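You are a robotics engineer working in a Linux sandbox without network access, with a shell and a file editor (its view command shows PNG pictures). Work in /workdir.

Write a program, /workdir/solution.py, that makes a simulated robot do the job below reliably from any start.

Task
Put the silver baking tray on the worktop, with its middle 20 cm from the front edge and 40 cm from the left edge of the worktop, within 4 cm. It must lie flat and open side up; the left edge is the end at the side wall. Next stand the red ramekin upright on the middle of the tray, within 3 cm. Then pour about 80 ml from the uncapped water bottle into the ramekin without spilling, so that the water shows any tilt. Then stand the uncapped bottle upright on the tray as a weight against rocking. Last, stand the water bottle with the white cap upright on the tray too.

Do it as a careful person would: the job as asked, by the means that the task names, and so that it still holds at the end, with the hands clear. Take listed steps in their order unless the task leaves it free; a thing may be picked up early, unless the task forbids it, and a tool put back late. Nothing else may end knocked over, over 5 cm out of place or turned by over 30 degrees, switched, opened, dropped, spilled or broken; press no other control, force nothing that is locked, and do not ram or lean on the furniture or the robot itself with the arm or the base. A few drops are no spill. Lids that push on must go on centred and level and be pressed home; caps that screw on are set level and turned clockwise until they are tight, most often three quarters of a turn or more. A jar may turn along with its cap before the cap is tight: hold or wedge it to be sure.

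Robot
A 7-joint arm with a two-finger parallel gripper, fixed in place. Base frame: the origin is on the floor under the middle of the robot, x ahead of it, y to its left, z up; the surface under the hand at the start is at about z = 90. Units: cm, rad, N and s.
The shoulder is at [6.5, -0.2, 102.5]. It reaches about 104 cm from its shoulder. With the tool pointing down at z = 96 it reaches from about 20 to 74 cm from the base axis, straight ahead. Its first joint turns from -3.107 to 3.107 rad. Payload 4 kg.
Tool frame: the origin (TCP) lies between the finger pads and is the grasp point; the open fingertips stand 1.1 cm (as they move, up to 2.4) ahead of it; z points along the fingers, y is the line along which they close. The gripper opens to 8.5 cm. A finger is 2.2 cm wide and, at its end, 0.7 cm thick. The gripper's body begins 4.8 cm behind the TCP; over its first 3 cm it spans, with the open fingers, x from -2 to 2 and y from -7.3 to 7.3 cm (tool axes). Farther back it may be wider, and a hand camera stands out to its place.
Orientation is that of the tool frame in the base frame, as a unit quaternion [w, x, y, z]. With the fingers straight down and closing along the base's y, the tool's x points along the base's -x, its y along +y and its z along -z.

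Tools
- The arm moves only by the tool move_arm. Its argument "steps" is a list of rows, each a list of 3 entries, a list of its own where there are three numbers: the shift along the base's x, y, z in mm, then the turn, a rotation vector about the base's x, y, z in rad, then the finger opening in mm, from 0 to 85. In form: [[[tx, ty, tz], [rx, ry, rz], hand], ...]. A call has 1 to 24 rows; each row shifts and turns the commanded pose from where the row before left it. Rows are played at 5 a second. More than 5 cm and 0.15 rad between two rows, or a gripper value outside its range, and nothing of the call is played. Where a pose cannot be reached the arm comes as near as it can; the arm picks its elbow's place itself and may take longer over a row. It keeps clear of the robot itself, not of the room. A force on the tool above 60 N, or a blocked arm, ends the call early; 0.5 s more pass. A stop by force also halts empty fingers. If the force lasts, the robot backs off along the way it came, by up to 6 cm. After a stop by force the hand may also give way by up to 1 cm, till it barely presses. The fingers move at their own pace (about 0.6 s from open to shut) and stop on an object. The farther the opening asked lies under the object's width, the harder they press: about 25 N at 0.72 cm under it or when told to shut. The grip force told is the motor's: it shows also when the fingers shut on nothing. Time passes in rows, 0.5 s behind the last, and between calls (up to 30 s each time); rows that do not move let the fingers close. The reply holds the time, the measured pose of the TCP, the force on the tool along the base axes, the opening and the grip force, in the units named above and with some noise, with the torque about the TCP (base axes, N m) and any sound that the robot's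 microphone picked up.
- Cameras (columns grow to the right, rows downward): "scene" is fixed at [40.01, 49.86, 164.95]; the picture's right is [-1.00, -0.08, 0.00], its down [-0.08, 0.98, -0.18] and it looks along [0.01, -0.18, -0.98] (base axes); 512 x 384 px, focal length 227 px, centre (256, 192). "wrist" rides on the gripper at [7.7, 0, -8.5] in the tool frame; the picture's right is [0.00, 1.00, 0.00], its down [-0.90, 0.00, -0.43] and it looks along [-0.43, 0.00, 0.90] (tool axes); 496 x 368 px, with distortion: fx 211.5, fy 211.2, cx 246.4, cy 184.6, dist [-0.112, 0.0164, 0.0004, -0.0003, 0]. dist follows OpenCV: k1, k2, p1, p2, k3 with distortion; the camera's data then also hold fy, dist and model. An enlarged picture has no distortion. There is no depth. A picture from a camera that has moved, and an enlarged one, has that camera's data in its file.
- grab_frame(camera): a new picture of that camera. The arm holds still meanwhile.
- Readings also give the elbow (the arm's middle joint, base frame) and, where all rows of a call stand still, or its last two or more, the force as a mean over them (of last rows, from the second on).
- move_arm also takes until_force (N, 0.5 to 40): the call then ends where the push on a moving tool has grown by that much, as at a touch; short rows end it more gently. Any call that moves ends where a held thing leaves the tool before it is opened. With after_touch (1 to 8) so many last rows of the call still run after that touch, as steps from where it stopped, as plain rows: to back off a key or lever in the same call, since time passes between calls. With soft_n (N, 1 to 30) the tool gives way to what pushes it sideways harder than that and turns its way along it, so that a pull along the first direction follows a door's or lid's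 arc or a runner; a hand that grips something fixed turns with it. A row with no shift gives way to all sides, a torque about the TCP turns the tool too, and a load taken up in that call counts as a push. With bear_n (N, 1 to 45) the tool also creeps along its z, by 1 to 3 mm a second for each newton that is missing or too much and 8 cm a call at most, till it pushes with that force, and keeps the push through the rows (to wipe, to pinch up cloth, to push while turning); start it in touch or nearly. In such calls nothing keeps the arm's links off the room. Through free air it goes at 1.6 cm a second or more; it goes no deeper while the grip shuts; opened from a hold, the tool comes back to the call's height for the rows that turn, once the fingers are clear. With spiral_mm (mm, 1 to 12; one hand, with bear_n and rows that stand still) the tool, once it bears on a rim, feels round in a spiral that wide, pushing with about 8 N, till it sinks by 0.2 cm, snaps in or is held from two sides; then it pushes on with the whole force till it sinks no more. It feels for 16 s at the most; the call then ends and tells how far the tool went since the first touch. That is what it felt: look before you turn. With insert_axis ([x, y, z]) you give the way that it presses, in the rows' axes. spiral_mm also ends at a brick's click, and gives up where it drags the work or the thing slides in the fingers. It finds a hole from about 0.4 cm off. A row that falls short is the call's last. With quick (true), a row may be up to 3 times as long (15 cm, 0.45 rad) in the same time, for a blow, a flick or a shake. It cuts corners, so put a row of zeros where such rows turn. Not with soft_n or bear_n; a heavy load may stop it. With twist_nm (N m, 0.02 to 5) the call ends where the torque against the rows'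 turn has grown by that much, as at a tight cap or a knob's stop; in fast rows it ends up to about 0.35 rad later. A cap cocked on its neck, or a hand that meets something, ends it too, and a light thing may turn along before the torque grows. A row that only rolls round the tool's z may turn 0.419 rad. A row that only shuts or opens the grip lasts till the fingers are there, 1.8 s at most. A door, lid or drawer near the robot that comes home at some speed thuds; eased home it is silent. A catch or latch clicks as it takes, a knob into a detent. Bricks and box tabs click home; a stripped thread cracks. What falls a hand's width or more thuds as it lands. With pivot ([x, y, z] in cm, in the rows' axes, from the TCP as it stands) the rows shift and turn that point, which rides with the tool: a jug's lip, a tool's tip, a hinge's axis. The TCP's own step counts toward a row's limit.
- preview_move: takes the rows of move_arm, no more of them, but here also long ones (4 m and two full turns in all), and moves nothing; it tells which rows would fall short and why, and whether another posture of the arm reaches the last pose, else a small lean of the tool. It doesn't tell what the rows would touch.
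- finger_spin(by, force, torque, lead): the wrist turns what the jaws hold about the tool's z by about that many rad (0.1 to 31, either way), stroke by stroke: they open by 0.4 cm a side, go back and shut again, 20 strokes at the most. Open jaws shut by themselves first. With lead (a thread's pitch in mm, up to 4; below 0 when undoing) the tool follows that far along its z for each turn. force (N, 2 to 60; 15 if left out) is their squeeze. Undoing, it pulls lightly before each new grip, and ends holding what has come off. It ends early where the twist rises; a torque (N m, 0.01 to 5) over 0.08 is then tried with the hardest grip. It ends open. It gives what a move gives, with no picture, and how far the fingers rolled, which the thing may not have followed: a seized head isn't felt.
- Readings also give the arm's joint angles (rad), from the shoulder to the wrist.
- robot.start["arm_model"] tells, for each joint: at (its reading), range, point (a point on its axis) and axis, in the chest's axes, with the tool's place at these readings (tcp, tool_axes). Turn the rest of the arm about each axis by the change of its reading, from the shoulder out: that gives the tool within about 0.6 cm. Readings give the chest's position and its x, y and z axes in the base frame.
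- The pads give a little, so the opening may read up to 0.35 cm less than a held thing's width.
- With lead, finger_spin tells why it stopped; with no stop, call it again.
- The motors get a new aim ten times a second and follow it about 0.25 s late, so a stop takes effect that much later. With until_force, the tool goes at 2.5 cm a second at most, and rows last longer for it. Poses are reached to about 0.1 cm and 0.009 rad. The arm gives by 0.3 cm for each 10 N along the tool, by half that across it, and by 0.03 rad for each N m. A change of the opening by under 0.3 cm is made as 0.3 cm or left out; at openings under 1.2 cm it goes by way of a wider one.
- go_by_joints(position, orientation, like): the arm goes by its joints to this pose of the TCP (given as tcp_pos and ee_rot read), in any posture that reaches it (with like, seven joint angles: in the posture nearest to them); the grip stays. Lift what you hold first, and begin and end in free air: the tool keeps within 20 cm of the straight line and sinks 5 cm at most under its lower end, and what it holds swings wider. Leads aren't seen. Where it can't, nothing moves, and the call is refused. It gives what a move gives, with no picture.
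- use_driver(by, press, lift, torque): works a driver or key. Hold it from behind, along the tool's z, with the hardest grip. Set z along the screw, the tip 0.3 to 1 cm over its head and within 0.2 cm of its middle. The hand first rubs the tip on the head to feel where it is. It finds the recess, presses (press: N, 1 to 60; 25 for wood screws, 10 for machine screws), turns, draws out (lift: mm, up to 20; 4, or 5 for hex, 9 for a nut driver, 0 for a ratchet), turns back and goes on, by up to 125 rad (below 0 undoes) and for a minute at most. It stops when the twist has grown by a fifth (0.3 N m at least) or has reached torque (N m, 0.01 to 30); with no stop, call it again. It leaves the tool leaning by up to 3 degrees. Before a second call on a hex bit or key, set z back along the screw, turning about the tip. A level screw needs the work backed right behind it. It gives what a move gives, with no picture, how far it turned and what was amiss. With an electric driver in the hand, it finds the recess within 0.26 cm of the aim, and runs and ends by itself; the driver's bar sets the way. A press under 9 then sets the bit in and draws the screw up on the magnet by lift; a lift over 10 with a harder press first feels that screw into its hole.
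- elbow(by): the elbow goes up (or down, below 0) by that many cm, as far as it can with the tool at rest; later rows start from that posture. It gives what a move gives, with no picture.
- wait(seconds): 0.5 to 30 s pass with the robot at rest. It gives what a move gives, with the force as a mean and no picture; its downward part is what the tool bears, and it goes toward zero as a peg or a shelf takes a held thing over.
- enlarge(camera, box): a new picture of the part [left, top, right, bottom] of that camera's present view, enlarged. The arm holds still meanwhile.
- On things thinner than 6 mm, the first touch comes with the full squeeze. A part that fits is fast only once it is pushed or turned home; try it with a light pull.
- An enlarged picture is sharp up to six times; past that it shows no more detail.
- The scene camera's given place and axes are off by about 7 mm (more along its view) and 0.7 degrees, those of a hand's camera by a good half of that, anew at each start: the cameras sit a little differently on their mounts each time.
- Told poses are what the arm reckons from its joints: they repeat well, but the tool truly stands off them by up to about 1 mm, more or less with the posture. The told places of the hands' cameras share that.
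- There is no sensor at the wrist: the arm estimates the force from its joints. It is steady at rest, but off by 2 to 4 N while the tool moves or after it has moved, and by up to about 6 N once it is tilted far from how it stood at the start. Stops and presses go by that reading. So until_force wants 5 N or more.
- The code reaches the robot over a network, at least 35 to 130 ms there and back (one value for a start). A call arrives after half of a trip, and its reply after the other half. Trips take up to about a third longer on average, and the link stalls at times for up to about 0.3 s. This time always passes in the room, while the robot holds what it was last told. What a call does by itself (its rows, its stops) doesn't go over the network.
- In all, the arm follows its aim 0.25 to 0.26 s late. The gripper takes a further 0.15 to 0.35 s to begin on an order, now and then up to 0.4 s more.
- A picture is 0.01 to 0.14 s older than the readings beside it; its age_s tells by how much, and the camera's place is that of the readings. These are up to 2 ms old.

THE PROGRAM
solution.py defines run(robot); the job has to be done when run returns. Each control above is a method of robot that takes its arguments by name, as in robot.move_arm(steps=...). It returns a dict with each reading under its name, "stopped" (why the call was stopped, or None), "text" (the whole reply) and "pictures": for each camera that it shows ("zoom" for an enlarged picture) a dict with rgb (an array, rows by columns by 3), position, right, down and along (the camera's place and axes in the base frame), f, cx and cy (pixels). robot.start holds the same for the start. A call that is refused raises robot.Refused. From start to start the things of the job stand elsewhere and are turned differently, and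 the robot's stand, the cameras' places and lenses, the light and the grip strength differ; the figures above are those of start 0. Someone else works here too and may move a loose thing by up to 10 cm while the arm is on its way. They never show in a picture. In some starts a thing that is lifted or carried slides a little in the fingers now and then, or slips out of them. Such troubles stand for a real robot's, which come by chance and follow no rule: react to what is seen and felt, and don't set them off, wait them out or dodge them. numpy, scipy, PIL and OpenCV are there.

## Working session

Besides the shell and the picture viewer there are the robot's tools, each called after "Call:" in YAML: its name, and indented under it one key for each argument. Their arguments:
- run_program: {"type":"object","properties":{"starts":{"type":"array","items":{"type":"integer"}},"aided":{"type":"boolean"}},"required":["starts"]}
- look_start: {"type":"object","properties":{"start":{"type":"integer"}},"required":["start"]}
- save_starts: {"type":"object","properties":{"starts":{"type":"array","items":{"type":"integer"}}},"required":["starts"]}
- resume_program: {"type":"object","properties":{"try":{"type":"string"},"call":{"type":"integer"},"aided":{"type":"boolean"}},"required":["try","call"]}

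Start 0 reads:
t: 0.0
tcp_pos: [19.82, 32.02, 115.67]
ee_rot: [0.0, 0.0, 1.0, 0.0]
contact_force: [0.0, 0.0, 0.0]
wrist_torque: [0.0, 0.0, 0.0]
finger_gap: 8.51
grasp_force: 0.1
joint angles: [1.157, 0.084, -0.002, 1.417, 0.0, 1.642, 1.983]
elbow: [7.91, 3.01, 144.41]
chest position: [-0.02, 0.01, 102.49]
chest axes: [[1.0, 0.0004, 0.0], [-0.0004, 1.0, 0.0], [0.0, 0.0, 1.0]]
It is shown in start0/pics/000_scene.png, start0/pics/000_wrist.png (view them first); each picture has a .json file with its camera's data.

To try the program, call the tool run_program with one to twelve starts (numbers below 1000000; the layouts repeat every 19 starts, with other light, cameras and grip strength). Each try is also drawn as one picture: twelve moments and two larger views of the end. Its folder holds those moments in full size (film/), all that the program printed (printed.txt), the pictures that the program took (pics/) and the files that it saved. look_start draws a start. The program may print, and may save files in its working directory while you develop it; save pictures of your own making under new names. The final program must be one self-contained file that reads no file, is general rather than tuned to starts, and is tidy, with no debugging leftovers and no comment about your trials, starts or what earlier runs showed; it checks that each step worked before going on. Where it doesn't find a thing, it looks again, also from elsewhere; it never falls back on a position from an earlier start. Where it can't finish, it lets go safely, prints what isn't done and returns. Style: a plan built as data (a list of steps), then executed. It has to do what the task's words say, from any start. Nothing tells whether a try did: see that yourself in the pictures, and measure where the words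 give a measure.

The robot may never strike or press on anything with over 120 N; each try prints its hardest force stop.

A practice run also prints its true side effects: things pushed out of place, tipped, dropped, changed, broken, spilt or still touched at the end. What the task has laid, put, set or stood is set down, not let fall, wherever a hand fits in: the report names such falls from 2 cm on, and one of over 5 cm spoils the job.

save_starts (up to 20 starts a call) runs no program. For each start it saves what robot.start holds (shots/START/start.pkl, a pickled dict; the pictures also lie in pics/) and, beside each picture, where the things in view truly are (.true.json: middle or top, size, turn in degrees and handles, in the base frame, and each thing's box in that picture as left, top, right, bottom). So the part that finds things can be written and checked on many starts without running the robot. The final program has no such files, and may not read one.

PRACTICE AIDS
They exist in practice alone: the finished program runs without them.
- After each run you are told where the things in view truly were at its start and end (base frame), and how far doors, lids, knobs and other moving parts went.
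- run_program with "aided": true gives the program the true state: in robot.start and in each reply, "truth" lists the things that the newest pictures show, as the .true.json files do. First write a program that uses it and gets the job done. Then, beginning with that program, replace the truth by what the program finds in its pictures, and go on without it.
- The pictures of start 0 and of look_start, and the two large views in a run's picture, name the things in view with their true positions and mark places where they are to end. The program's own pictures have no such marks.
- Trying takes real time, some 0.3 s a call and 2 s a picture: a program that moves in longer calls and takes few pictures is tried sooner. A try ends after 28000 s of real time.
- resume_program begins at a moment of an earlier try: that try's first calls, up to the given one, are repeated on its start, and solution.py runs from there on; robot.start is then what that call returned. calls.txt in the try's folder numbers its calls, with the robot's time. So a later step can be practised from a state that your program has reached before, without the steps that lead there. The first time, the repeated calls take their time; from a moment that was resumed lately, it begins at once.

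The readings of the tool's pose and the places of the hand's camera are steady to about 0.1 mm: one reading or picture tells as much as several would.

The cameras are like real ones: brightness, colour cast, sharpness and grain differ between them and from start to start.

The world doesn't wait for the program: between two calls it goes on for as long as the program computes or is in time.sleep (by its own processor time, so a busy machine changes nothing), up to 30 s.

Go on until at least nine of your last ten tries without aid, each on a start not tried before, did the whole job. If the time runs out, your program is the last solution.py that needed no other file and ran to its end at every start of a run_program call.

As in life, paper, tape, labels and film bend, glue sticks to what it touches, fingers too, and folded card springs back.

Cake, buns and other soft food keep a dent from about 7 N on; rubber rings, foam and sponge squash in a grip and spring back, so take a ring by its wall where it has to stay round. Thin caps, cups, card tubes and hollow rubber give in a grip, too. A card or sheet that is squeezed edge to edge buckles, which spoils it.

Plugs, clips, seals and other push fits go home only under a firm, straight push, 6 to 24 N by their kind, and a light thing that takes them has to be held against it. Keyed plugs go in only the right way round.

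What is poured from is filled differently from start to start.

```bash
cd /workdir; ls -laR . | head -50; cat start0/pics/*.json; nproc; free -g; python3 -c "import cv2, scipy, numpy; print(cv2.__version__, scipy.__version__, numpy.__version__)"; python3 --version
```

```text
.:
total 16
drwxr-xr-x  4 agent agent 4096 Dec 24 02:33 .
drwxr-xr-x 22 root  root  4096 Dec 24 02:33 ..
drwxr-xr-x  2 agent agent 4096 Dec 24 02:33 pics
drwxr-xr-x  3 agent agent 4096 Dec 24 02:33 start0

./pics:
total 8
drwxr-xr-x 2 agent agent 4096 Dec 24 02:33 .
drwxr-xr-x 4 agent agent 4096 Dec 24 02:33 ..

./start0:
total 12
drwxr-xr-x 3 agent agent 4096 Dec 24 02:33 .
drwxr-xr-x 4 agent agent 4096 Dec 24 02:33 ..
drwxr-xr-x 2 agent agent 4096 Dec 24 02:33 pics

./start0/pics:
total 556
drwxr-xr-x 2 agent agent   4096 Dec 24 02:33 .
drwxr-xr-x 3 agent agent   4096 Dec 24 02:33 ..
-rw-r--r-- 1 agent agent    196 Jan  1  1970 000_scene.json
-rw-r--r-- 1 agent agent 310967 Jan  1  1970 000_scene.png
-rw-r--r-- 1 agent agent    269 Jan  1  1970 000_wrist.json
-rw-r--r-- 1 agent agent 238751 Jan  1  1970 000_wrist.png
{"position": [40.01, 49.86, 164.95], "right": [-0.9969, -0.0791, 0.0], "down": [-0.0779, 0.9812, -0.1764], "along": [0.014, -0.1759, -0.9843], "f": 227.2, "cx": 256.0, "cy": 192.0, "age_s": 0.049}{"position": [12.14, 32.06, 124.18], "right": [0.0008, 1.0, 0.0015], "down": [0.903, -0.0013, 0.4297], "along": [0.4297, 0.0011, -0.903], "f": 211.5, "cx": 246.4, "cy": 184.6, "fy": 211.2, "dist": [-0.112, 0.0164, 0.0004, -0.0003, 0], "model": "radial", "age_s": 0.045}2
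               total        used        free      shared  buff/cache   available
Mem:               3           0           3           0           0           3
Swap:              0           0           0
4.12.0 1.16.1 2.3.5
Python 3.13.15
```

View /workdir/start0/pics/000_scene.png

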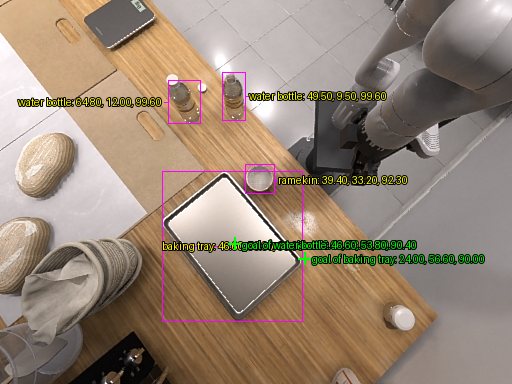

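View /workdir/start0/pics/000_wrist.png

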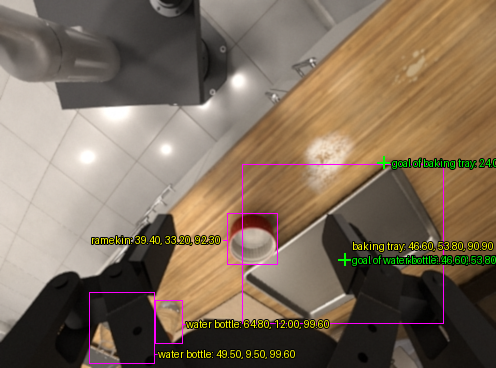

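Call:
save_starts:
  starts: [0,1,2,3,4,5,6,7,8,9,10,11,12,13,14,15,16,17,18]

```text
shots/0: start.pkl, pics/000_scene.true.json, pics/000_wrist.true.json
shots/1: start.pkl, pics/000_scene.true.json, pics/000_wrist.true.json
shots/2: start.pkl, pics/000_scene.true.json, pics/000_wrist.true.json
shots/3: start.pkl, pics/000_scene.true.json, pics/000_wrist.true.json
shots/4: start.pkl, pics/000_scene.true.json, pics/000_wrist.true.json
shots/5: start.pkl, pics/000_scene.true.json, pics/000_wrist.true.json
shots/6: start.pkl, pics/000_scene.true.json, pics/000_wrist.true.json
shots/7: start.pkl, pics/000_scene.true.json, pics/000_wrist.true.json
shots/8: start.pkl, pics/000_scene.true.json, pics/000_wrist.true.json
shots/9: start.pkl, pics/000_scene.true.json, pics/000_wrist.true.json
shots/10: start.pkl, pics/000_scene.true.json, pics/000_wrist.true.json
shots/11: start.pkl, pics/000_scene.true.json, pics/000_wrist.true.json
shots/12: start.pkl, pics/000_scene.true.json, pics/000_wrist.true.json
shots/13: start.pkl, pics/000_scene.true.json, pics/000_wrist.true.json
shots/14: start.pkl, pics/000_scene.true.json, pics/000_wrist.true.json
shots/15: start.pkl, pics/000_scene.true.json, pics/000_wrist.true.json
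shots/16: start.pkl, pics/000_scene.true.json, pics/000_wrist.true.json
shots/17: start.pkl, pics/000_scene.true.json, pics/000_wrist.true.json
shots/18: start.pkl, pics/000_scene.true.json, pics/000_wrist.true.json
```

```bash
cd /workdir; ls shots/0 shots/0/pics; cat shots/0/pics/000_scene.true.json; echo; python3 -c "
import pickle
s=pickle.load(open('shots/0/start.pkl','rb'))
for k,v in s.items():
    if k=='pictures':
        for c,p in v.items():
            print(c,{a:(b if a!='rgb' else b.shape) for a,b in p.items()})
    else: print(k,repr(v))
"
```

```text
shots/0:
pics
start.pkl

shots/0/pics:
000_scene.json
000_scene.png
000_scene.true.json
000_wrist.json
000_wrist.png
000_wrist.true.json
{"time_s": 0.0, "things": [{"name": "baking tray", "centre": [46.6, 53.8, 90.9], "size": [39.0, 27.0, 1.8], "yaw": -45.0, "tilt": 0, "foot_top_z": [90.0, 91.8], "box": [162, 171, 302, 321]}, {"name": "worktop end", "top": [28.3, 60.8, 90.0], "size": [72.0, 48.0], "yaw": -45.0}, {"name": "ramekin", "centre": [39.4, 33.2, 92.3], "size": [9.0, 8.8, 4.6], "yaw": -135.0, "tilt": 0, "foot_top_z": [90.0, 94.6], "box": [245, 164, 274, 193]}, {"name": "baking sheet", "top": [46.6, 53.8, 90.4], "size": [35.5, 23.5], "yaw": -45.0}, {"name": "water bottle", "centre": [49.5, 9.5, 99.6], "size": [6.3, 6.1, 19.3], "yaw": 172.0, "tilt": 0, "foot_top_z": [90.0, 109.3], "box": [222, 72, 245, 120]}, {"name": "water bottle", "centre": [64.8, 12.0, 99.6], "size": [6.3, 6.1, 19.3], "yaw": 117.0, "tilt": 0, "foot_top_z": [90.0, 109.3], "box": [168, 80, 200, 123]}]}
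stopped None
text 't: 0.0\ntcp_pos: [19.82, 32.02, 115.67]\nee_rot: [0.0, 0.0, 1.0, 0.0]\ncontact_force: [0.0, 0.0, 0.0]\nwrist_torque: [0.0, 0.0, 0.0]\nfinger_gap: 8.51\ngrasp_force: 0.1\njoint angles: [1.157, 0.084, -0.002, 1.417, 0.0, 1.642, 1.983]\nelbow: [7.91, 3.01, 144.41]\nchest position: [-0.02, 0.01, 102.49]\nchest axes: [[1.0, 0.0004, 0.0], [-0.0004, 1.0, 0.0], [0.0, 0.0, 1.0]]'
t 0.0
tcp_pos [19.82, 32.02, 115.67]
ee_rot [0.0, 0.0, 1.0, 0.0]
contact_force [0.0, 0.0, 0.0]
wrist_torque [0.0, 0.0, 0.0]
finger_gap 8.51
grasp_force 0.1
joint angles [1.157, 0.084, -0.002, 1.417, 0.0, 1.642, 1.983]
elbow [7.91, 3.01, 144.41]
chest position [-0.02, 0.01, 102.49]
chest axes [[1.0, 0.0004, 0.0], [-0.0004, 1.0, 0.0], [0.0, 0.0, 1.0]]
scene {'position': array([ 40.01,  49.86, 164.95]), 'right': array([-0.9969, -0.0791,  0.    ]), 'down': array([-0.0779,  0.9812, -0.1764]), 'along': array([ 0.014 , -0.1759, -0.9843]), 'f': 227.2, 'cx': 256.0, 'cy': 192.0, 'age_s': 0.049, 'rgb': (384, 512, 3)}
wrist {'position': array([ 12.14,  32.06, 124.18]), 'right': array([8.0e-04, 1.0e+00, 1.5e-03]), 'down': array([ 0.903 , -0.0013,  0.4297]), 'along': array([ 0.4297,  0.0011, -0.903 ]), 'f': 211.5, 'cx': 246.4, 'cy': 184.6, 'fy': 211.2, 'dist': array([-0.112 ,  0.0164,  0.0004, -0.0003,  0.    ]), 'model': 'radial', 'age_s': 0.045, 'rgb': (368, 496, 3)}
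arm_model {'at': [1.15628, 0.0836, -0.00192, 1.41651, -0.00035, 1.64183, 1.98234], 'range': [[-3.05433, 3.05433], [-2.19911, 2.19911], [-3.05433, 3.05433], [0.03491, 2.53073], [-3.05433, 3.05433], [-2.04204, 2.04204], [-3.05433, 3.05433]], 'point': [[6.0, 0.0, -12.84], [6.49, -0.22, 0.0], [7.78, 1.14, 20.96], [7.91, 3.0, 41.93], [15.66, 22.3, 43.4], [19.88, 31.99, 44.15], [19.85, 31.99, 27.4]], 'axis': [[0.0, 0.0, 1.0], [-0.9153, 0.4027, 0.0], [-0.0336, -0.0765, -0.9965], [-0.9161, 0.401, 0.0002], [-0.4, -0.9138, -0.0706], [-0.9161, 0.4009, 0.0005], [0.0006, 0.0002, 1.0]], 'slides': [False, False, False, False, False, False, False], 'tcp': [19.85, 31.99, 13.2], 'tool_axes': [[-1.0, 0.0011, 0.0006], [0.0011, 1.0, -0.0002], [-0.0006, -0.0002, -1.0]]}
```

```bash
cd /workdir; mkdir -p dev; cat > dev/mont.py <<'E'
import pickle, numpy as np, cv2
ims=[]
for i in range(19):
    s=pickle.load(open(f'shots/{i}/start.pkl','rb'))
    im=s['pictures']['scene']['rgb'][:,:,::-1].copy()
    cv2.putText(im,str(i),(5,25),0,0.9,(0,0,255),2)
    ims.append(im)
ims.append(np.zeros_like(ims[0]))
ims.append(np.zeros_like(ims[0]))
for k in range(0,19,9):
    sub=ims[k:k+9]
    while len(sub)<9: sub.append(np.zeros_like(ims[0]))
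    cv2.imwrite(f'dev/m{k}.png',np.vstack([np.hstack(sub[r*3:r*3+3]) for r in range(3)]))
E
python3 dev/mont.py
```

```text
(no output)
```

View /workdir/dev/m0.png

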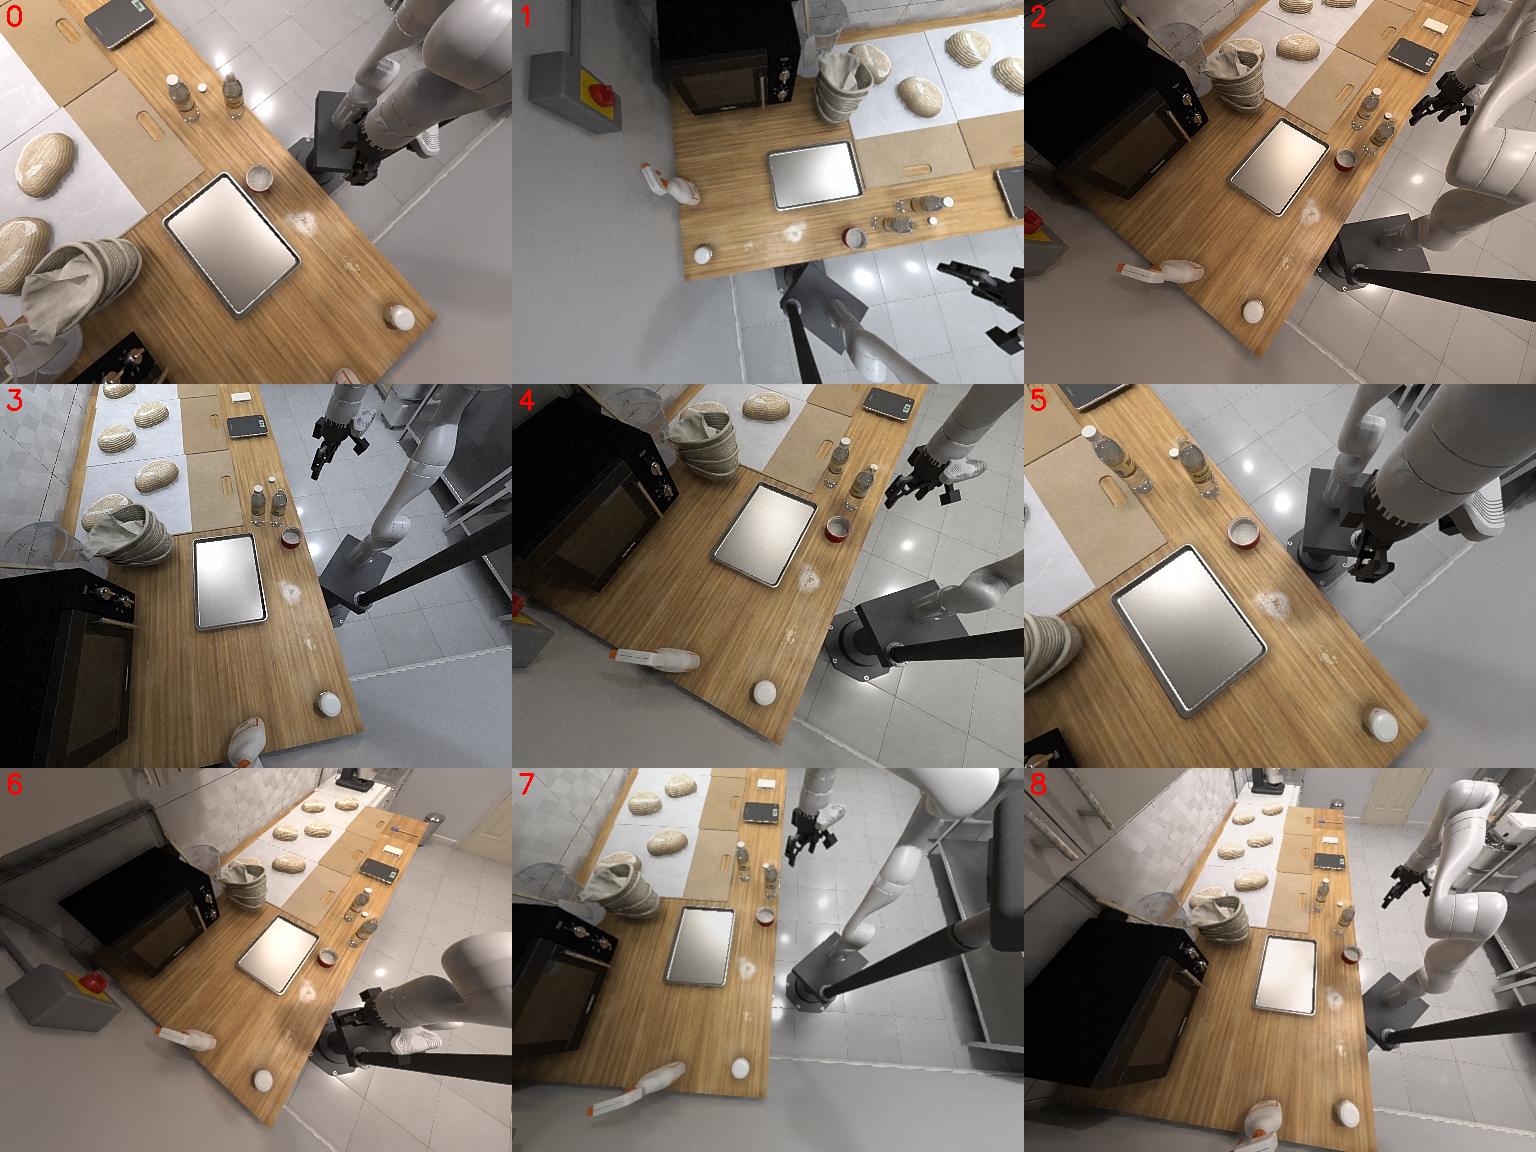

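View /workdir/dev/m9.png

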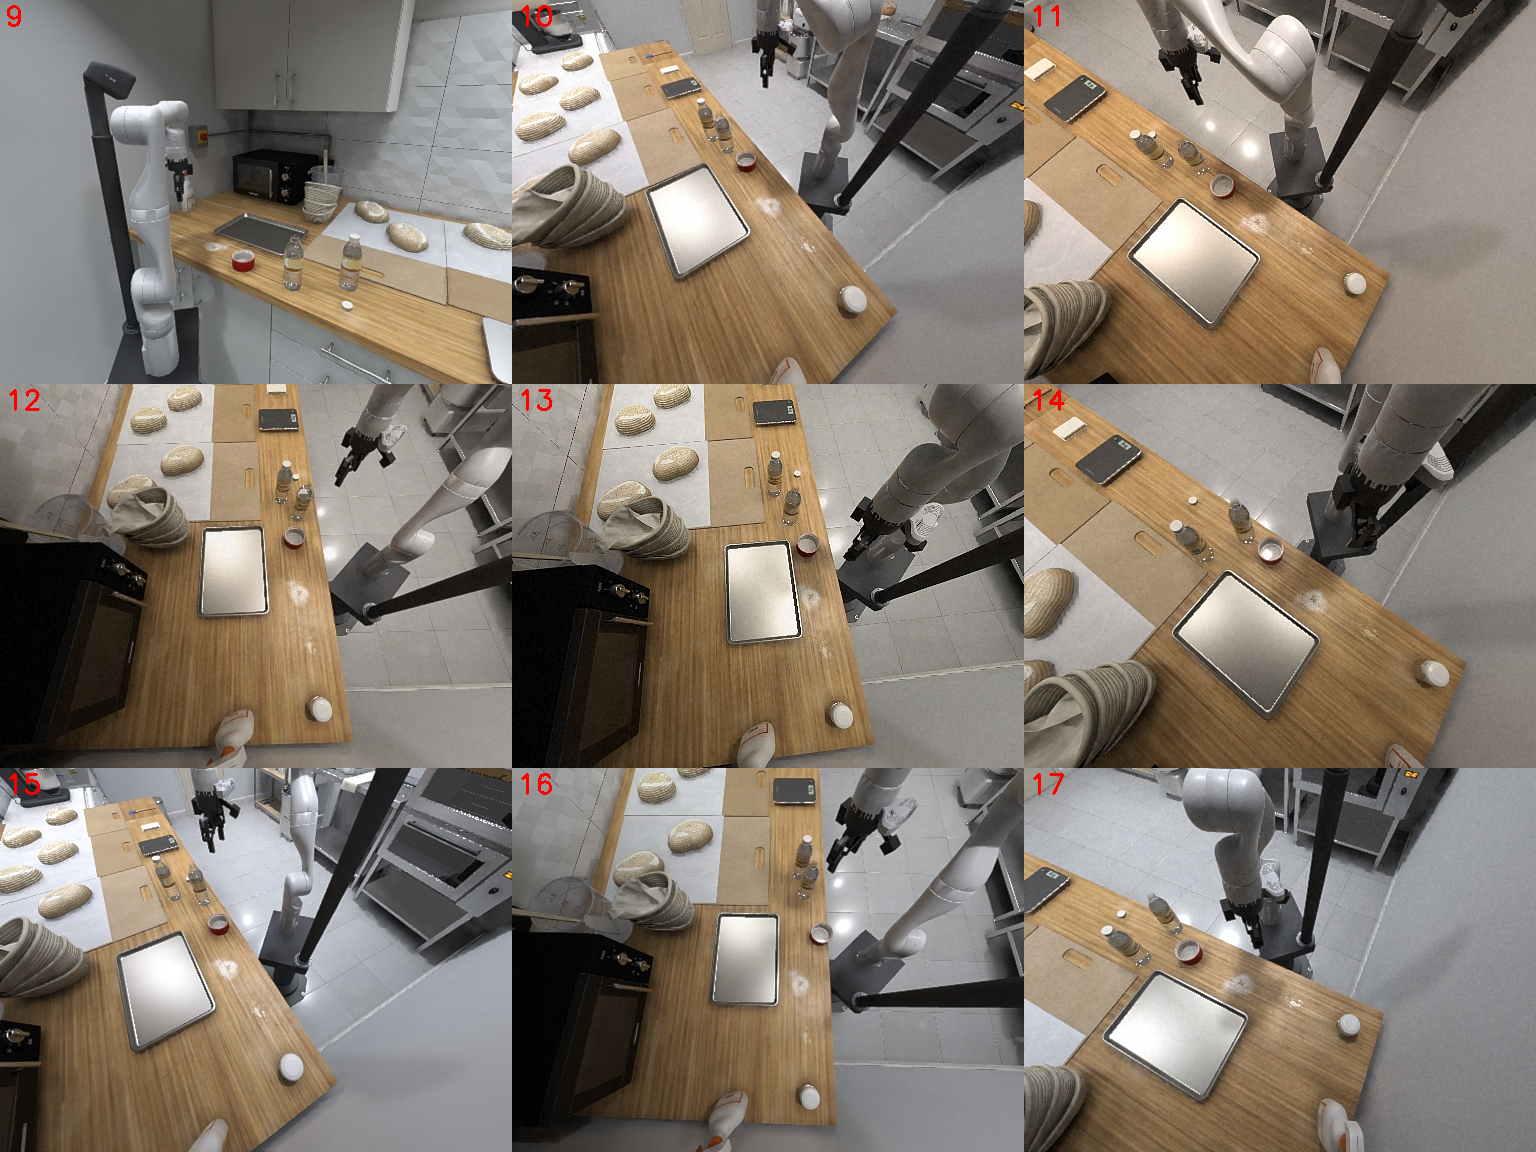

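```bash
cd /workdir; python3 -c "
import pickle,json
for i in range(19):
    s=pickle.load(open(f'shots/{i}/start.pkl','rb'))
    t=json.load(open(f'shots/{i}/pics/000_scene.true.json'))
    p=s['pictures']['scene']
    print(i,'tcp',s['tcp_pos'],s['ee_rot'],'cam',p['position'],p['along'],p['f'],p['rgb'].shape, s['chest position'])
    for th in t['things']:
        print('    ',th['name'],th.get('centre',th.get('top')),th['size'],th['yaw'],th.get('tilt'))
"
```

```text
0 tcp [19.82, 32.02, 115.67] [0.0, 0.0, 1.0, 0.0] cam [ 40.01  49.86 164.95] [ 0.014  -0.1759 -0.9843] 227.2 (384, 512, 3) [-0.02, 0.01, 102.49]
     baking tray [46.6, 53.8, 90.9] [39.0, 27.0, 1.8] -45.0 0
     worktop end [28.3, 60.8, 90.0] [72.0, 48.0] -45.0 None
     ramekin [39.4, 33.2, 92.3] [9.0, 8.8, 4.6] -135.0 0
     baking sheet [46.6, 53.8, 90.4] [35.5, 23.5] -45.0 None
     water bottle [49.5, 9.5, 99.6] [6.3, 6.1, 19.3] 172.0 0
     water bottle [64.8, 12.0, 99.6] [6.3, 6.1, 19.3] 117.0 0
1 tcp [37.22, 5.91, 121.25] [0.001, -0.001, 1.0, 0.001] cam [ 22.1   50.07 164.94] [ 0.1267  0.0916 -0.9877] 171.6 (384, 512, 3) [0.0, -0.02, 102.48]
     baking tray [49.7, 46.2, 90.9] [39.0, 27.0, 1.8] 135.0 0
     worktop end [28.3, 53.8, 90.0] [72.0, 48.0] -45.0 None
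     ramekin [36.3, 18.1, 92.3] [9.0, 8.8, 4.6] -132.0 0
     baking sheet [49.7, 46.2, 90.4] [35.5, 23.5] 135.0 None
     water bottle [47.6, 12.3, 99.6] [6.3, 6.1, 19.3] 137.0 0
     water bottle [60.4, 7.4, 99.6] [6.3, 6.1, 19.3] 64.0 0
     bottle cap [60.4, 7.4, 108.9] [3.2, 3.2, 1.4] 64.0 0
     bottle cap [62.2, -5.6, 90.7] [3.2, 3.2, 1.4] -45.0 0
2 tcp [37.6, -0.86, 115.72] [0.0, 0.0, 1.0, 0.0] cam [  5.27  49.96 164.98] [ 0.3269 -0.0558 -0.9434] 201.5 (384, 512, 3) [-0.01, 0.0, 102.48]
     baking tray [43.1, 43.2, 90.9] [39.0, 27.0, 1.8] -45.0 0
     worktop end [24.7, 50.2, 90.0] [72.0, 48.0] -45.0 None
     ramekin [39.3, 16.7, 92.3] [9.0, 8.8, 4.6] 148.0 0
     baking sheet [43.1, 43.2, 90.4] [35.5, 23.5] -45.0 None
     water bottle [43.2, 4.3, 99.6] [6.3, 6.1, 19.3] -115.0 0
     water bottle [56.2, 5.7, 99.6] [6.3, 6.1, 19.3] 23.0 0
     bottle cap [56.2, 5.7, 108.9] [3.2, 3.2, 1.4] 23.0 0
     bottle cap [58.7, -9.2, 90.7] [3.2, 3.2, 1.4] -45.0 0
3 tcp [36.83, 7.6, 118.69] [0.0, 0.0, 1.0, -0.001] cam [ 22.16  64.76 164.98] [ 0.2014 -0.292  -0.935 ] 194.5 (384, 512, 3) [0.01, 0.01, 102.48]
     baking tray [47.9, 48.2, 90.9] [39.0, 27.0, 1.8] 134.0 0
     worktop end [28.3, 53.8, 90.0] [72.0, 48.0] -45.0 None
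     ramekin [36.3, 18.7, 92.3] [9.0, 8.8, 4.6] 39.0 0
     baking sheet [47.9, 48.2, 90.4] [35.5, 23.5] 134.0 None
     water bottle [46.7, 14.2, 99.6] [6.3, 6.1, 19.3] -45.0 0
     water bottle [53.7, 18.7, 99.6] [6.3, 6.1, 19.3] -42.0 0
     bottle cap [53.7, 18.7, 108.9] [3.2, 3.2, 1.4] -42.0 0
     bottle cap [62.2, -5.6, 90.7] [3.2, 3.2, 1.4] -45.0 0
4 tcp [33.2, 17.67, 115.69] [0.0, -0.001, 1.0, 0.0] cam [  5.29  64.9  164.99] [ 0.3513 -0.1177 -0.9288] 232.5 (384, 512, 3) [0.01, 0.01, 102.47]
     baking tray [50.2, 50.2, 90.9] [39.0, 27.0, 1.8] -45.0 0
     worktop end [31.8, 57.3, 90.0] [72.0, 48.0] -45.0 None
     ramekin [41.7, 25.9, 92.3] [9.0, 8.8, 4.6] -79.0 0
     baking sheet [50.2, 50.2, 90.4] [35.5, 23.5] -45.0 None
     water bottle [51.2, 15.3, 99.6] [6.3, 6.1, 19.3] 170.0 0
     water bottle [63.9, 18.3, 99.6] [6.3, 6.1, 19.3] 14.0 0
     bottle cap [63.9, 18.3, 108.9] [3.2, 3.2, 1.4] 14.0 0
5 tcp [11.07, 35.94, 115.67] [0.0, 0.0, 1.0, 0.0] cam [ 22.02  49.83 148.95] [ 0.0228 -0.2114 -0.9771] 205.2 (384, 512, 3) [0.01, -0.01, 102.47]
     baking tray [46.7, 53.7, 90.9] [39.0, 27.0, 1.8] -45.0 0
     worktop end [28.3, 60.8, 90.0] [72.0, 48.0] -45.0 None
     ramekin [35.1, 26.8, 92.3] [9.0, 8.8, 4.6] 4.0 0
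     baking sheet [46.7, 53.7, 90.4] [35.5, 23.5] -45.0 None
     water bottle [48.6, 13.2, 99.6] [6.3, 6.1, 19.3] -125.0 0
     water bottle [69.5, 13.9, 99.6] [6.3, 6.1, 19.3] -53.0 0Traceback (most recent call last):
  File "<string>", line 9, in <module>
    print('    ',th['name'],th.get('centre',th.get('top')),th['size'],th['yaw'],th.get('tilt'))
                                                           ~~^^^^^^^^
KeyError: 'size'
```

```bash
cd /workdir; python3 -c "
import pickle,json,numpy as np
for i in range(19):
    s=pickle.load(open(f'shots/{i}/start.pkl','rb'))
    t=json.load(open(f'shots/{i}/pics/000_scene.true.json'))
    p=s['pictures']['scene']
    we=[th for th in t['things'] if th['name']=='worktop end'][0]
    a=np.radians(we['yaw']); u=np.array([np.cos(a),np.sin(a)]); v=np.array([-u[1],u[0]])
    o=np.array(we['top'][:2])-36*u-24*v
    f=lambda q:np.round([(np.array(q[:2])-o)@u,(np.array(q[:2])-o)@v],1).tolist()
    print(i,'tcp',s['tcp_pos'],'cam',p['position'],p['f'],'yaw',we['yaw'],'base',f([0,0]),'corner',o.round(1), s['joint angles'])
    print('    ',[(th['name'][:7],f(th.get('centre',th.get('top',[0,0]))),th.get('yaw')) for th in t['things'] if th['name'] not in('worktop end','baking sheet') and 'size' in th], [th for th in t['things'] if 'size' not in th])
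"; cat shots/0/pics/000_wrist.true.json
```

```text
0 tcp [19.82, 32.02, 115.67] cam [ 40.01  49.86 164.95] 227.2 yaw -45.0 base [59.0, -39.0] corner [-14.1  69.3] [1.157, 0.084, -0.002, 1.417, 0.0, 1.642, 1.983]
     [('baking ', [53.9, 32.0], -45.0), ('ramekin', [63.4, 12.3], -135.0), ('water b', [87.3, 2.7], 172.0), ('water b', [96.3, 15.3], 117.0)] []
1 tcp [37.22, 5.91, 121.25] cam [ 22.1   50.07 164.94] 171.6 yaw -45.0 base [54.0, -34.1] corner [-14.1  62.3] [2.086, -0.401, 1.278, 1.323, 0.41, 1.909, 2.456]
     [('baking ', [56.5, 33.8], 135.0), ('ramekin', [66.9, 4.4], -132.0), ('water b', [79.0, 8.3], 137.0), ('water b', [91.5, 13.9], 64.0), ('bottle ', [91.5, 13.9], 64.0), ('bottle ', [102.0, 6.0], -45.0)] []
2 tcp [37.6, -0.86, 115.72] cam [  5.27  49.96 164.98] 201.5 yaw -45.0 base [54.0, -29.0] corner [-17.7  58.7] [-1.995, -0.438, -1.281, 1.473, -0.428, 1.782, -2.496]
     [('baking ', [54.0, 32.1], -45.0), ('ramekin', [70.0, 10.6], 148.0), ('water b', [81.5, 4.6], -115.0), ('water b', [89.7, 14.8], 23.0), ('bottle ', [89.7, 14.8], 23.0), ('bottle ', [102.0, 6.0], -45.0)] []
3 tcp [36.83, 7.6, 118.69] cam [ 22.16  64.76 164.98] 194.5 yaw -45.0 base [54.0, -34.1] corner [-14.1  62.3] [2.082, -0.387, 1.285, 1.419, 0.386, 1.82, 2.421]
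     [('baking ', [53.8, 33.9], 134.0), ('ramekin', [66.5, 4.8], 39.0), ('water b', [77.0, 9.0], -45.0), ('water b', [78.8, 17.1], -42.0), ('bottle ', [78.8, 17.1], -42.0), ('bottle ', [102.0, 6.0], -45.0)] []
4 tcp [33.2, 17.67, 115.69] cam [  5.29  64.9  164.99] 232.5 yaw -45.0 base [54.0, -39.0] corner [-10.6  65.8] [0.415, 0.031, -0.162, 1.473, 0.005, 1.637, 2.564]
     [('baking ', [54.0, 32.0], -45.0), ('ramekin', [65.2, 8.8], -79.0), ('water b', [79.4, 8.0], 170.0), ('water b', [86.3, 19.1], 14.0), ('bottle ', [86.3, 19.1], 14.0)] []
5 tcp [11.07, 35.94, 115.67] cam [ 22.02  49.83 148.95] 205.2 yaw -45.0 base [59.0, -39.0] corner [-14.1  69.3] [1.461, 0.117, 0.038, 1.377, -0.005, 1.648, 1.719]
     [('baking ', [54.0, 32.0], -45.0), ('ramekin', [64.8, 4.8], 4.0), ('water b', [84.0, 4.7], -125.0), ('water b', [98.3, 20.0], -53.0), ('kitchen', [6.0, 8.0], -30.0)] [{'name': 'dial', 'centre': [-4.2, 70.7, 94.8], 'moves': 'turns', 'axis': [0.0, 0.0, -1.0], 'pivot': [-4.2, 70.7, 93.9], 'now': 0.0, 'shut_open': [0.0, 355.0], 'box': [344, 324, 374, 358]}]
6 tcp [8.04, 36.76, 115.65] cam [  5.37  64.95 165.03] 172.0 yaw -45.0 base [54.0, -34.1] corner [-14.1  62.3] [1.524, 0.131, 0.016, 1.363, -0.002, 1.649, 1.634]
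     [('baking ', [54.0, 32.0], -45.0), ('ramekin', [63.0, 10.8], 130.0), ('water b', [80.3, 3.4], 110.0), ('water b', [94.5, 12.2], 144.0), ('kitchen', [6.0, 7.9], -30.0)] [{'name': 'dial', 'centre': [-4.3, 63.6, 94.8], 'moves': 'turns', 'axis': [0.0, 0.0, -1.0], 'pivot': [-4.3, 63.6, 93.9], 'now': 0.0, 'shut_open': [0.0, 355.0], 'box': [254, 301, 273, 324]}]
7 tcp [36.98, 7.06, 121.4] cam [  5.2   49.83 164.97] 176.7 yaw -45.0 base [54.0, -39.0] corner [-10.6  65.8] [2.107, -0.375, 1.307, 1.316, 0.384, 1.902, 2.454]
     [('baking ', [54.0, 32.0], -45.0), ('ramekin', [69.3, 3.8], 119.0), ('water b', [83.7, 2.3], -9.0), ('water b', [93.6, 16.3], -3.0), ('bottle ', [93.6, 16.3], -3.0), ('bottle ', [102.0, 6.0], -45.0)] []
8 tcp [37.37, -4.68, 115.71] cam [ 22.33  64.76 165.04] 171.6 yaw -45.0 base [49.0, -29.0] corner [-14.1  55.2] [-2.204, -0.567, -1.161, 1.471, -0.543, 1.871, -2.208]
     [('baking ', [54.0, 32.0], -45.0), ('ramekin', [66.0, 2.2], -19.0), ('water b', [81.1, 7.0], 119.0), ('water b', [96.4, 18.9], 97.0), ('bottle ', [96.4, 18.9], 97.0), ('bottle ', [102.0, 6.0], -45.0)] []
9 tcp [12.13, 35.62, 115.69] cam [ 22.15 -64.23 149.49] 263.2 yaw -45.0 base [54.0, -34.0] corner [-14.1  62.2] [1.438, 0.113, 0.047, 1.382, -0.005, 1.646, 1.751]
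     [('baking ', [54.0, 32.1], -45.0), ('ramekin', [62.6, 5.9], -103.0), ('water b', [83.5, 5.6], -180.0), ('water b', [99.4, 16.2], 178.0), ('kitchen', [6.0, 8.0], -30.0)] [{'name': 'dial', 'centre': [-4.2, 63.6, 94.8], 'moves': 'turns', 'axis': [0.0, 0.0, -1.0], 'pivot': [-4.2, 63.6, 93.9], 'now': 0.0, 'shut_open': [0.0, 355.0]}]
10 tcp [37.19, -5.61, 115.71] cam [ 22.09  64.57 149.06] 172.6 yaw -45.0 base [49.0, -34.0] corner [-10.6  58.7] [-2.183, -0.494, -1.23, 1.471, -0.48, 1.819, -2.272]
     [('baking ', [56.6, 35.4], -44.0), ('ramekin', [66.3, 7.9], -130.0), ('water b', [79.3, 10.6], 41.0), ('water b', [90.5, 13.5], -154.0), ('bottle ', [90.5, 13.5], -154.0), ('bottle ', [102.0, 6.0], -45.0)] []
11 tcp [37.49, -3.3, 115.74] cam [ 21.96  49.74 164.98] 203.7 yaw -45.0 base [49.0, -34.0] corner [-10.6  58.7] [-2.117, -0.51, -1.211, 1.473, -0.492, 1.827, -2.327]
     [('baking ', [54.0, 32.1], -45.0), ('ramekin', [61.8, 7.0], 146.0), ('water b', [74.8, 5.3], 20.0), ('water b', [88.2, 11.6], 62.0), ('bottle ', [88.2, 11.6], 62.0), ('bottle ', [102.0, 6.0], -45.0)] []
12 tcp [37.12, 5.87, 115.67] cam [ 22.19  64.79 164.98] 197.2 yaw -45.0 base [54.0, -34.1] corner [-14.1  62.3] [1.927, -0.33, 1.319, 1.524, 0.318, 1.696, 2.562]
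     [('baking ', [54.7, 35.7], 136.0), ('ramekin', [67.0, 10.1], -133.0), ('water b', [79.1, 7.2], -117.0), ('water b', [89.0, 14.1], -175.0), ('bottle ', [89.0, 14.1], -175.0), ('bottle ', [102.0, 6.0], -45.0)] []
13 tcp [19.65, 32.06, 119.1] cam [ 22.16  64.79 164.98] 198.9 yaw -45.0 base [59.1, -34.0] corner [-17.7  65.8] [1.171, 0.094, 0.009, 1.295, 0.0, 1.754, 1.979]
     [('baking ', [48.7, 28.3], -46.0), ('ramekin', [64.0, 8.0], -45.0), ('water b', [77.6, 13.2], 101.0), ('water b', [93.1, 18.1], -123.0)] []
14 tcp [22.26, 30.31, 115.7] cam [ 39.97  49.77 148.97] 181.8 yaw -45.0 base [54.0, -39.0] corner [-10.6  65.8] [1.066, 0.073, -0.009, 1.428, 0.0, 1.641, 2.066]
     [('baking ', [54.0, 32.0], -45.0), ('ramekin', [64.7, 5.3], 14.0), ('water b', [75.8, 5.4], 126.0), ('water b', [82.8, 19.6], -45.0), ('bottle ', [82.8, 19.6], -45.0)] []
15 tcp [37.51, 2.92, 115.69] cam [  5.11  64.6  149.05] 171.6 yaw -45.0 base [54.0, -34.1] corner [-14.1  62.3] [-1.087, 0.431, -1.768, 1.471, 0.428, 1.744, 2.522]
     [('baking ', [50.1, 32.8], -45.0), ('ramekin', [63.4, 4.8], 173.0), ('water b', [82.1, 4.9], 60.0), ('water b', [92.2, 16.3], 97.0), ('bottle ', [92.2, 16.3], 97.0), ('bottle ', [102.0, 6.0], -45.0)] []
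16 tcp [36.62, 8.66, 122.53] cam [ 22.14  49.86 164.96] 188.2 yaw -45.0 base [54.0, -29.0] corner [-17.7  58.7] [2.189, -0.375, 1.318, 1.271, 0.393, 1.941, 2.402]
     [('baking ', [54.0, 32.1], -45.0), ('ramekin', [63.9, 1.7], -132.0), ('water b', [83.8, 7.6], 145.0), ('water b', [94.0, 9.7], -146.0), ('bottle ', [94.0, 9.7], -146.0), ('bottle ', [102.0, 6.0], -45.0)] []
17 tcp [19.43, 32.23, 115.69] cam [ 21.88  64.67 165.02] 225.5 yaw -45.0 base [49.0, -34.0] corner [-10.6  58.7] [1.168, 0.084, -0.003, 1.415, 0.0, 1.642, 1.97]
     [('baking ', [54.0, 32.1], -45.0), ('ramekin', [65.8, 8.7], -150.0), ('water b', [78.1, 1.9], -112.0), ('water b', [80.8, 17.8], 10.0), ('kitchen', [6.0, 8.0], -30.0), ('bottle ', [80.8, 17.8], 10.0)] [{'name': 'dial', 'centre': [-0.7, 60.1, 94.8], 'moves': 'turns', 'axis': [0.0, 0.0, -1.0], 'pivot': [-0.7, 60.1, 93.9], 'now': 0.0, 'shut_open': [0.0, 355.0], 'box': [314, 246, 336, 268]}]
18 tcp [36.03, 11.05, 120.03] cam [ 22.14  49.81 164.85] 196.0 yaw -45.0 base [54.0, -34.1] corner [-14.1  62.3] [2.175, -0.325, 1.354, 1.365, 0.328, 1.833, 2.398]
     [('baking ', [54.0, 32.0], -45.0), ('ramekin', [64.2, 4.1], 101.0), ('water b', [76.2, 12.5], -23.0), ('water b', [95.8, 14.8], -134.0), ('bottle ', [95.8, 14.8], -134.0), ('bottle ', [102.0, 6.0], -45.0)] []
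{"time_s": 0.0, "things": [{"name": "baking tray", "centre": [46.6, 53.8, 90.9], "size": [39.0, 27.0, 1.8], "yaw": -45.0, "tilt": 0, "foot_top_z": [90.0, 91.8], "box": [242, 164, 443, 323]}, {"name": "worktop end", "top": [28.3, 60.8, 90.0], "size": [72.0, 48.0], "yaw": -45.0}, {"name": "ramekin", "centre": [39.4, 33.2, 92.3], "size": [9.0, 8.8, 4.6], "yaw": -135.0, "tilt": 0, "foot_top_z": [90.0, 94.6], "box": [227, 213, 277, 264]}, {"name": "baking sheet", "top": [46.6, 53.8, 90.4], "size": [35.5, 23.5], "yaw": -45.0}, {"name": "water bottle", "centre": [49.5, 9.5, 99.6], "size": [6.3, 6.1, 19.3], "yaw": 172.0, "tilt": 0, "foot_top_z": [90.0, 109.3], "box": [89, 292, 154, 363]}, {"name": "water bottle", "centre": [64.8, 12.0, 99.6], "size": [6.3, 6.1, 19.3], "yaw": 117.0, "tilt": 0, "foot_top_z": [90.0, 109.3], "box": [155, 300, 182, 343]}]}
```

Call:
look_start:
  start: 9

```text
t: 0.0
tcp_pos: [12.13, 35.62, 115.69]
ee_rot: [0.0, 0.0, 1.0, 0.0]
contact_force: [0.0, 0.0, 0.0]
wrist_torque: [0.0, 0.0, 0.0]
finger_gap: 8.51
grasp_force: 0.0
joint angles: [1.438, 0.113, 0.047, 1.382, -0.005, 1.646, 1.751]
elbow: [7.21, 4.7, 144.28]
chest position: [0.03, -0.01, 102.47]
chest axes: [[1.0, 0.0, 0.0], [0.0, 1.0, 0.0], [0.0, 0.0, 1.0]]
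pictures: runs/002_start9/pics/000_scene.png, runs/002_start9/pics/000_wrist.png
```

View /workdir/runs/002_start9/pics/000_scene.png

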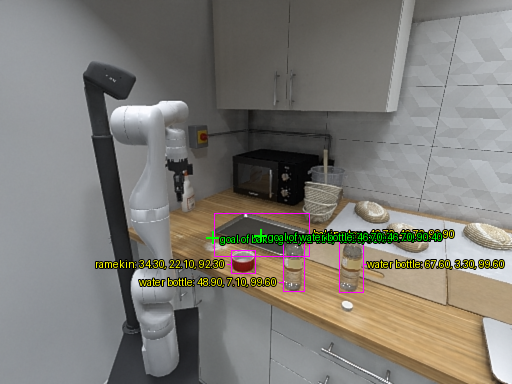

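```bash
cd /workdir; cat > dev/mont2.py <<'E'
import pickle, numpy as np, cv2
ims=[]
for i in [0,1,2,5,9,13,15,16,18]:
    s=pickle.load(open(f'shots/{i}/start.pkl','rb'))
    im=s['pictures']['wrist']['rgb'][:,:,::-1].copy()
    print(i,{k:v for k,v in s['pictures']['wrist'].items() if k!='rgb'}, im.shape)
    cv2.putText(im,str(i),(5,25),0,0.9,(0,0,255),2)
    ims.append(cv2.resize(im,(496,368)))
cv2.imwrite(f'dev/w.png',np.vstack([np.hstack(ims[r*3:r*3+3]) for r in range(3)]))
E
python3 dev/mont2.py
```

```text
0 {'position': array([ 12.14,  32.06, 124.18]), 'right': array([8.0e-04, 1.0e+00, 1.5e-03]), 'down': array([ 0.903 , -0.0013,  0.4297]), 'along': array([ 0.4297,  0.0011, -0.903 ]), 'f': 211.5, 'cx': 246.4, 'cy': 184.6, 'fy': 211.2, 'dist': array([-0.112 ,  0.0164,  0.0004, -0.0003,  0.    ]), 'model': 'radial', 'age_s': 0.045} (368, 496, 3)
1 {'position': array([ 29.54,   5.84, 129.71]), 'right': array([-0.0017,  1.    ,  0.0018]), 'down': array([9.022e-01, 9.000e-04, 4.313e-01]), 'along': array([ 0.4313,  0.0024, -0.9022]), 'f': 211.5, 'cx': 246.4, 'cy': 184.6, 'fy': 211.2, 'dist': array([-0.112 ,  0.0164,  0.0004, -0.0003,  0.    ]), 'model': 'radial', 'age_s': 0.07} (368, 496, 3)
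2 {'position': array([ 29.91,  -0.93, 124.18]), 'right': array([-1.1e-03,  1.0e+00,  1.0e-04]), 'down': array([0.9028, 0.001 , 0.4301]), 'along': array([ 4.301e-01,  5.000e-04, -9.028e-01]), 'f': 211.5, 'cx': 246.4, 'cy': 184.6, 'fy': 211.2, 'dist': array([-0.112 ,  0.0164,  0.0004, -0.0003,  0.    ]), 'model': 'radial', 'age_s': 0.044} (368, 496, 3)
5 {'position': array([  3.37,  35.9 , 124.16]), 'right': array([-1.e-04,  1.e+00, -6.e-04]), 'down': array([9.030e-01, 3.000e-04, 4.296e-01]), 'along': array([ 4.296e-01, -4.000e-04, -9.030e-01]), 'f': 211.5, 'cx': 246.4, 'cy': 184.6, 'fy': 211.2, 'dist': array([-0.112 ,  0.0164,  0.0004, -0.0003,  0.    ]), 'model': 'radial', 'age_s': 0.111} (368, 496, 3)
9 {'position': array([  4.42,  35.64, 124.17]), 'right': array([ 5.e-04,  1.e+00, -7.e-04]), 'down': array([ 9.027e-01, -2.000e-04,  4.304e-01]), 'along': array([ 4.304e-01, -8.000e-04, -9.027e-01]), 'f': 211.5, 'cx': 246.4, 'cy': 184.6, 'fy': 211.2, 'dist': array([-0.112 ,  0.0164,  0.0004, -0.0003,  0.    ]), 'model': 'radial', 'age_s': 0.034} (368, 496, 3)
13 {'position': array([ 12.  ,  32.04, 127.6 ]), 'right': array([-1.0e-04,  1.0e+00, -1.7e-03]), 'down': array([9.026e-01, 8.000e-04, 4.305e-01]), 'along': array([ 0.4305, -0.0015, -0.9026]), 'f': 211.5, 'cx': 246.4, 'cy': 184.6, 'fy': 211.2, 'dist': array([-0.112 ,  0.0164,  0.0004, -0.0003,  0.    ]), 'model': 'radial', 'age_s': 0.092} (368, 496, 3)
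15 {'position': array([ 29.87,   2.86, 124.16]), 'right': array([-3.2e-03,  1.0e+00,  4.0e-04]), 'down': array([0.9032, 0.0027, 0.4292]), 'along': array([ 0.4292,  0.0018, -0.9032]), 'f': 211.5, 'cx': 246.4, 'cy': 184.6, 'fy': 211.2, 'dist': array([-0.112 ,  0.0164,  0.0004, -0.0003,  0.    ]), 'model': 'radial', 'age_s': 0.038} (368, 496, 3)
16 {'position': array([ 28.93,   8.67, 130.98]), 'right': array([ 1.0e-04,  1.0e+00, -2.5e-03]), 'down': array([0.9023, 0.001 , 0.4311]), 'along': array([ 0.4311, -0.0023, -0.9023]), 'f': 211.5, 'cx': 246.4, 'cy': 184.6, 'fy': 211.2, 'dist': array([-0.112 ,  0.0164,  0.0004, -0.0003,  0.    ]), 'model': 'radial', 'age_s': 0.021} (368, 496, 3)
18 {'position': array([ 28.32,  11.01, 128.48]), 'right': array([4.e-04, 1.e+00, 1.e-03]), 'down': array([ 9.022e-01, -7.000e-04,  4.311e-01]), 'along': array([ 4.311e-01,  7.000e-04, -9.022e-01]), 'f': 211.5, 'cx': 246.4, 'cy': 184.6, 'fy': 211.2, 'dist': array([-0.112 ,  0.0164,  0.0004, -0.0003,  0.    ]), 'model': 'radial', 'age_s': 0.108} (368, 496, 3)
```

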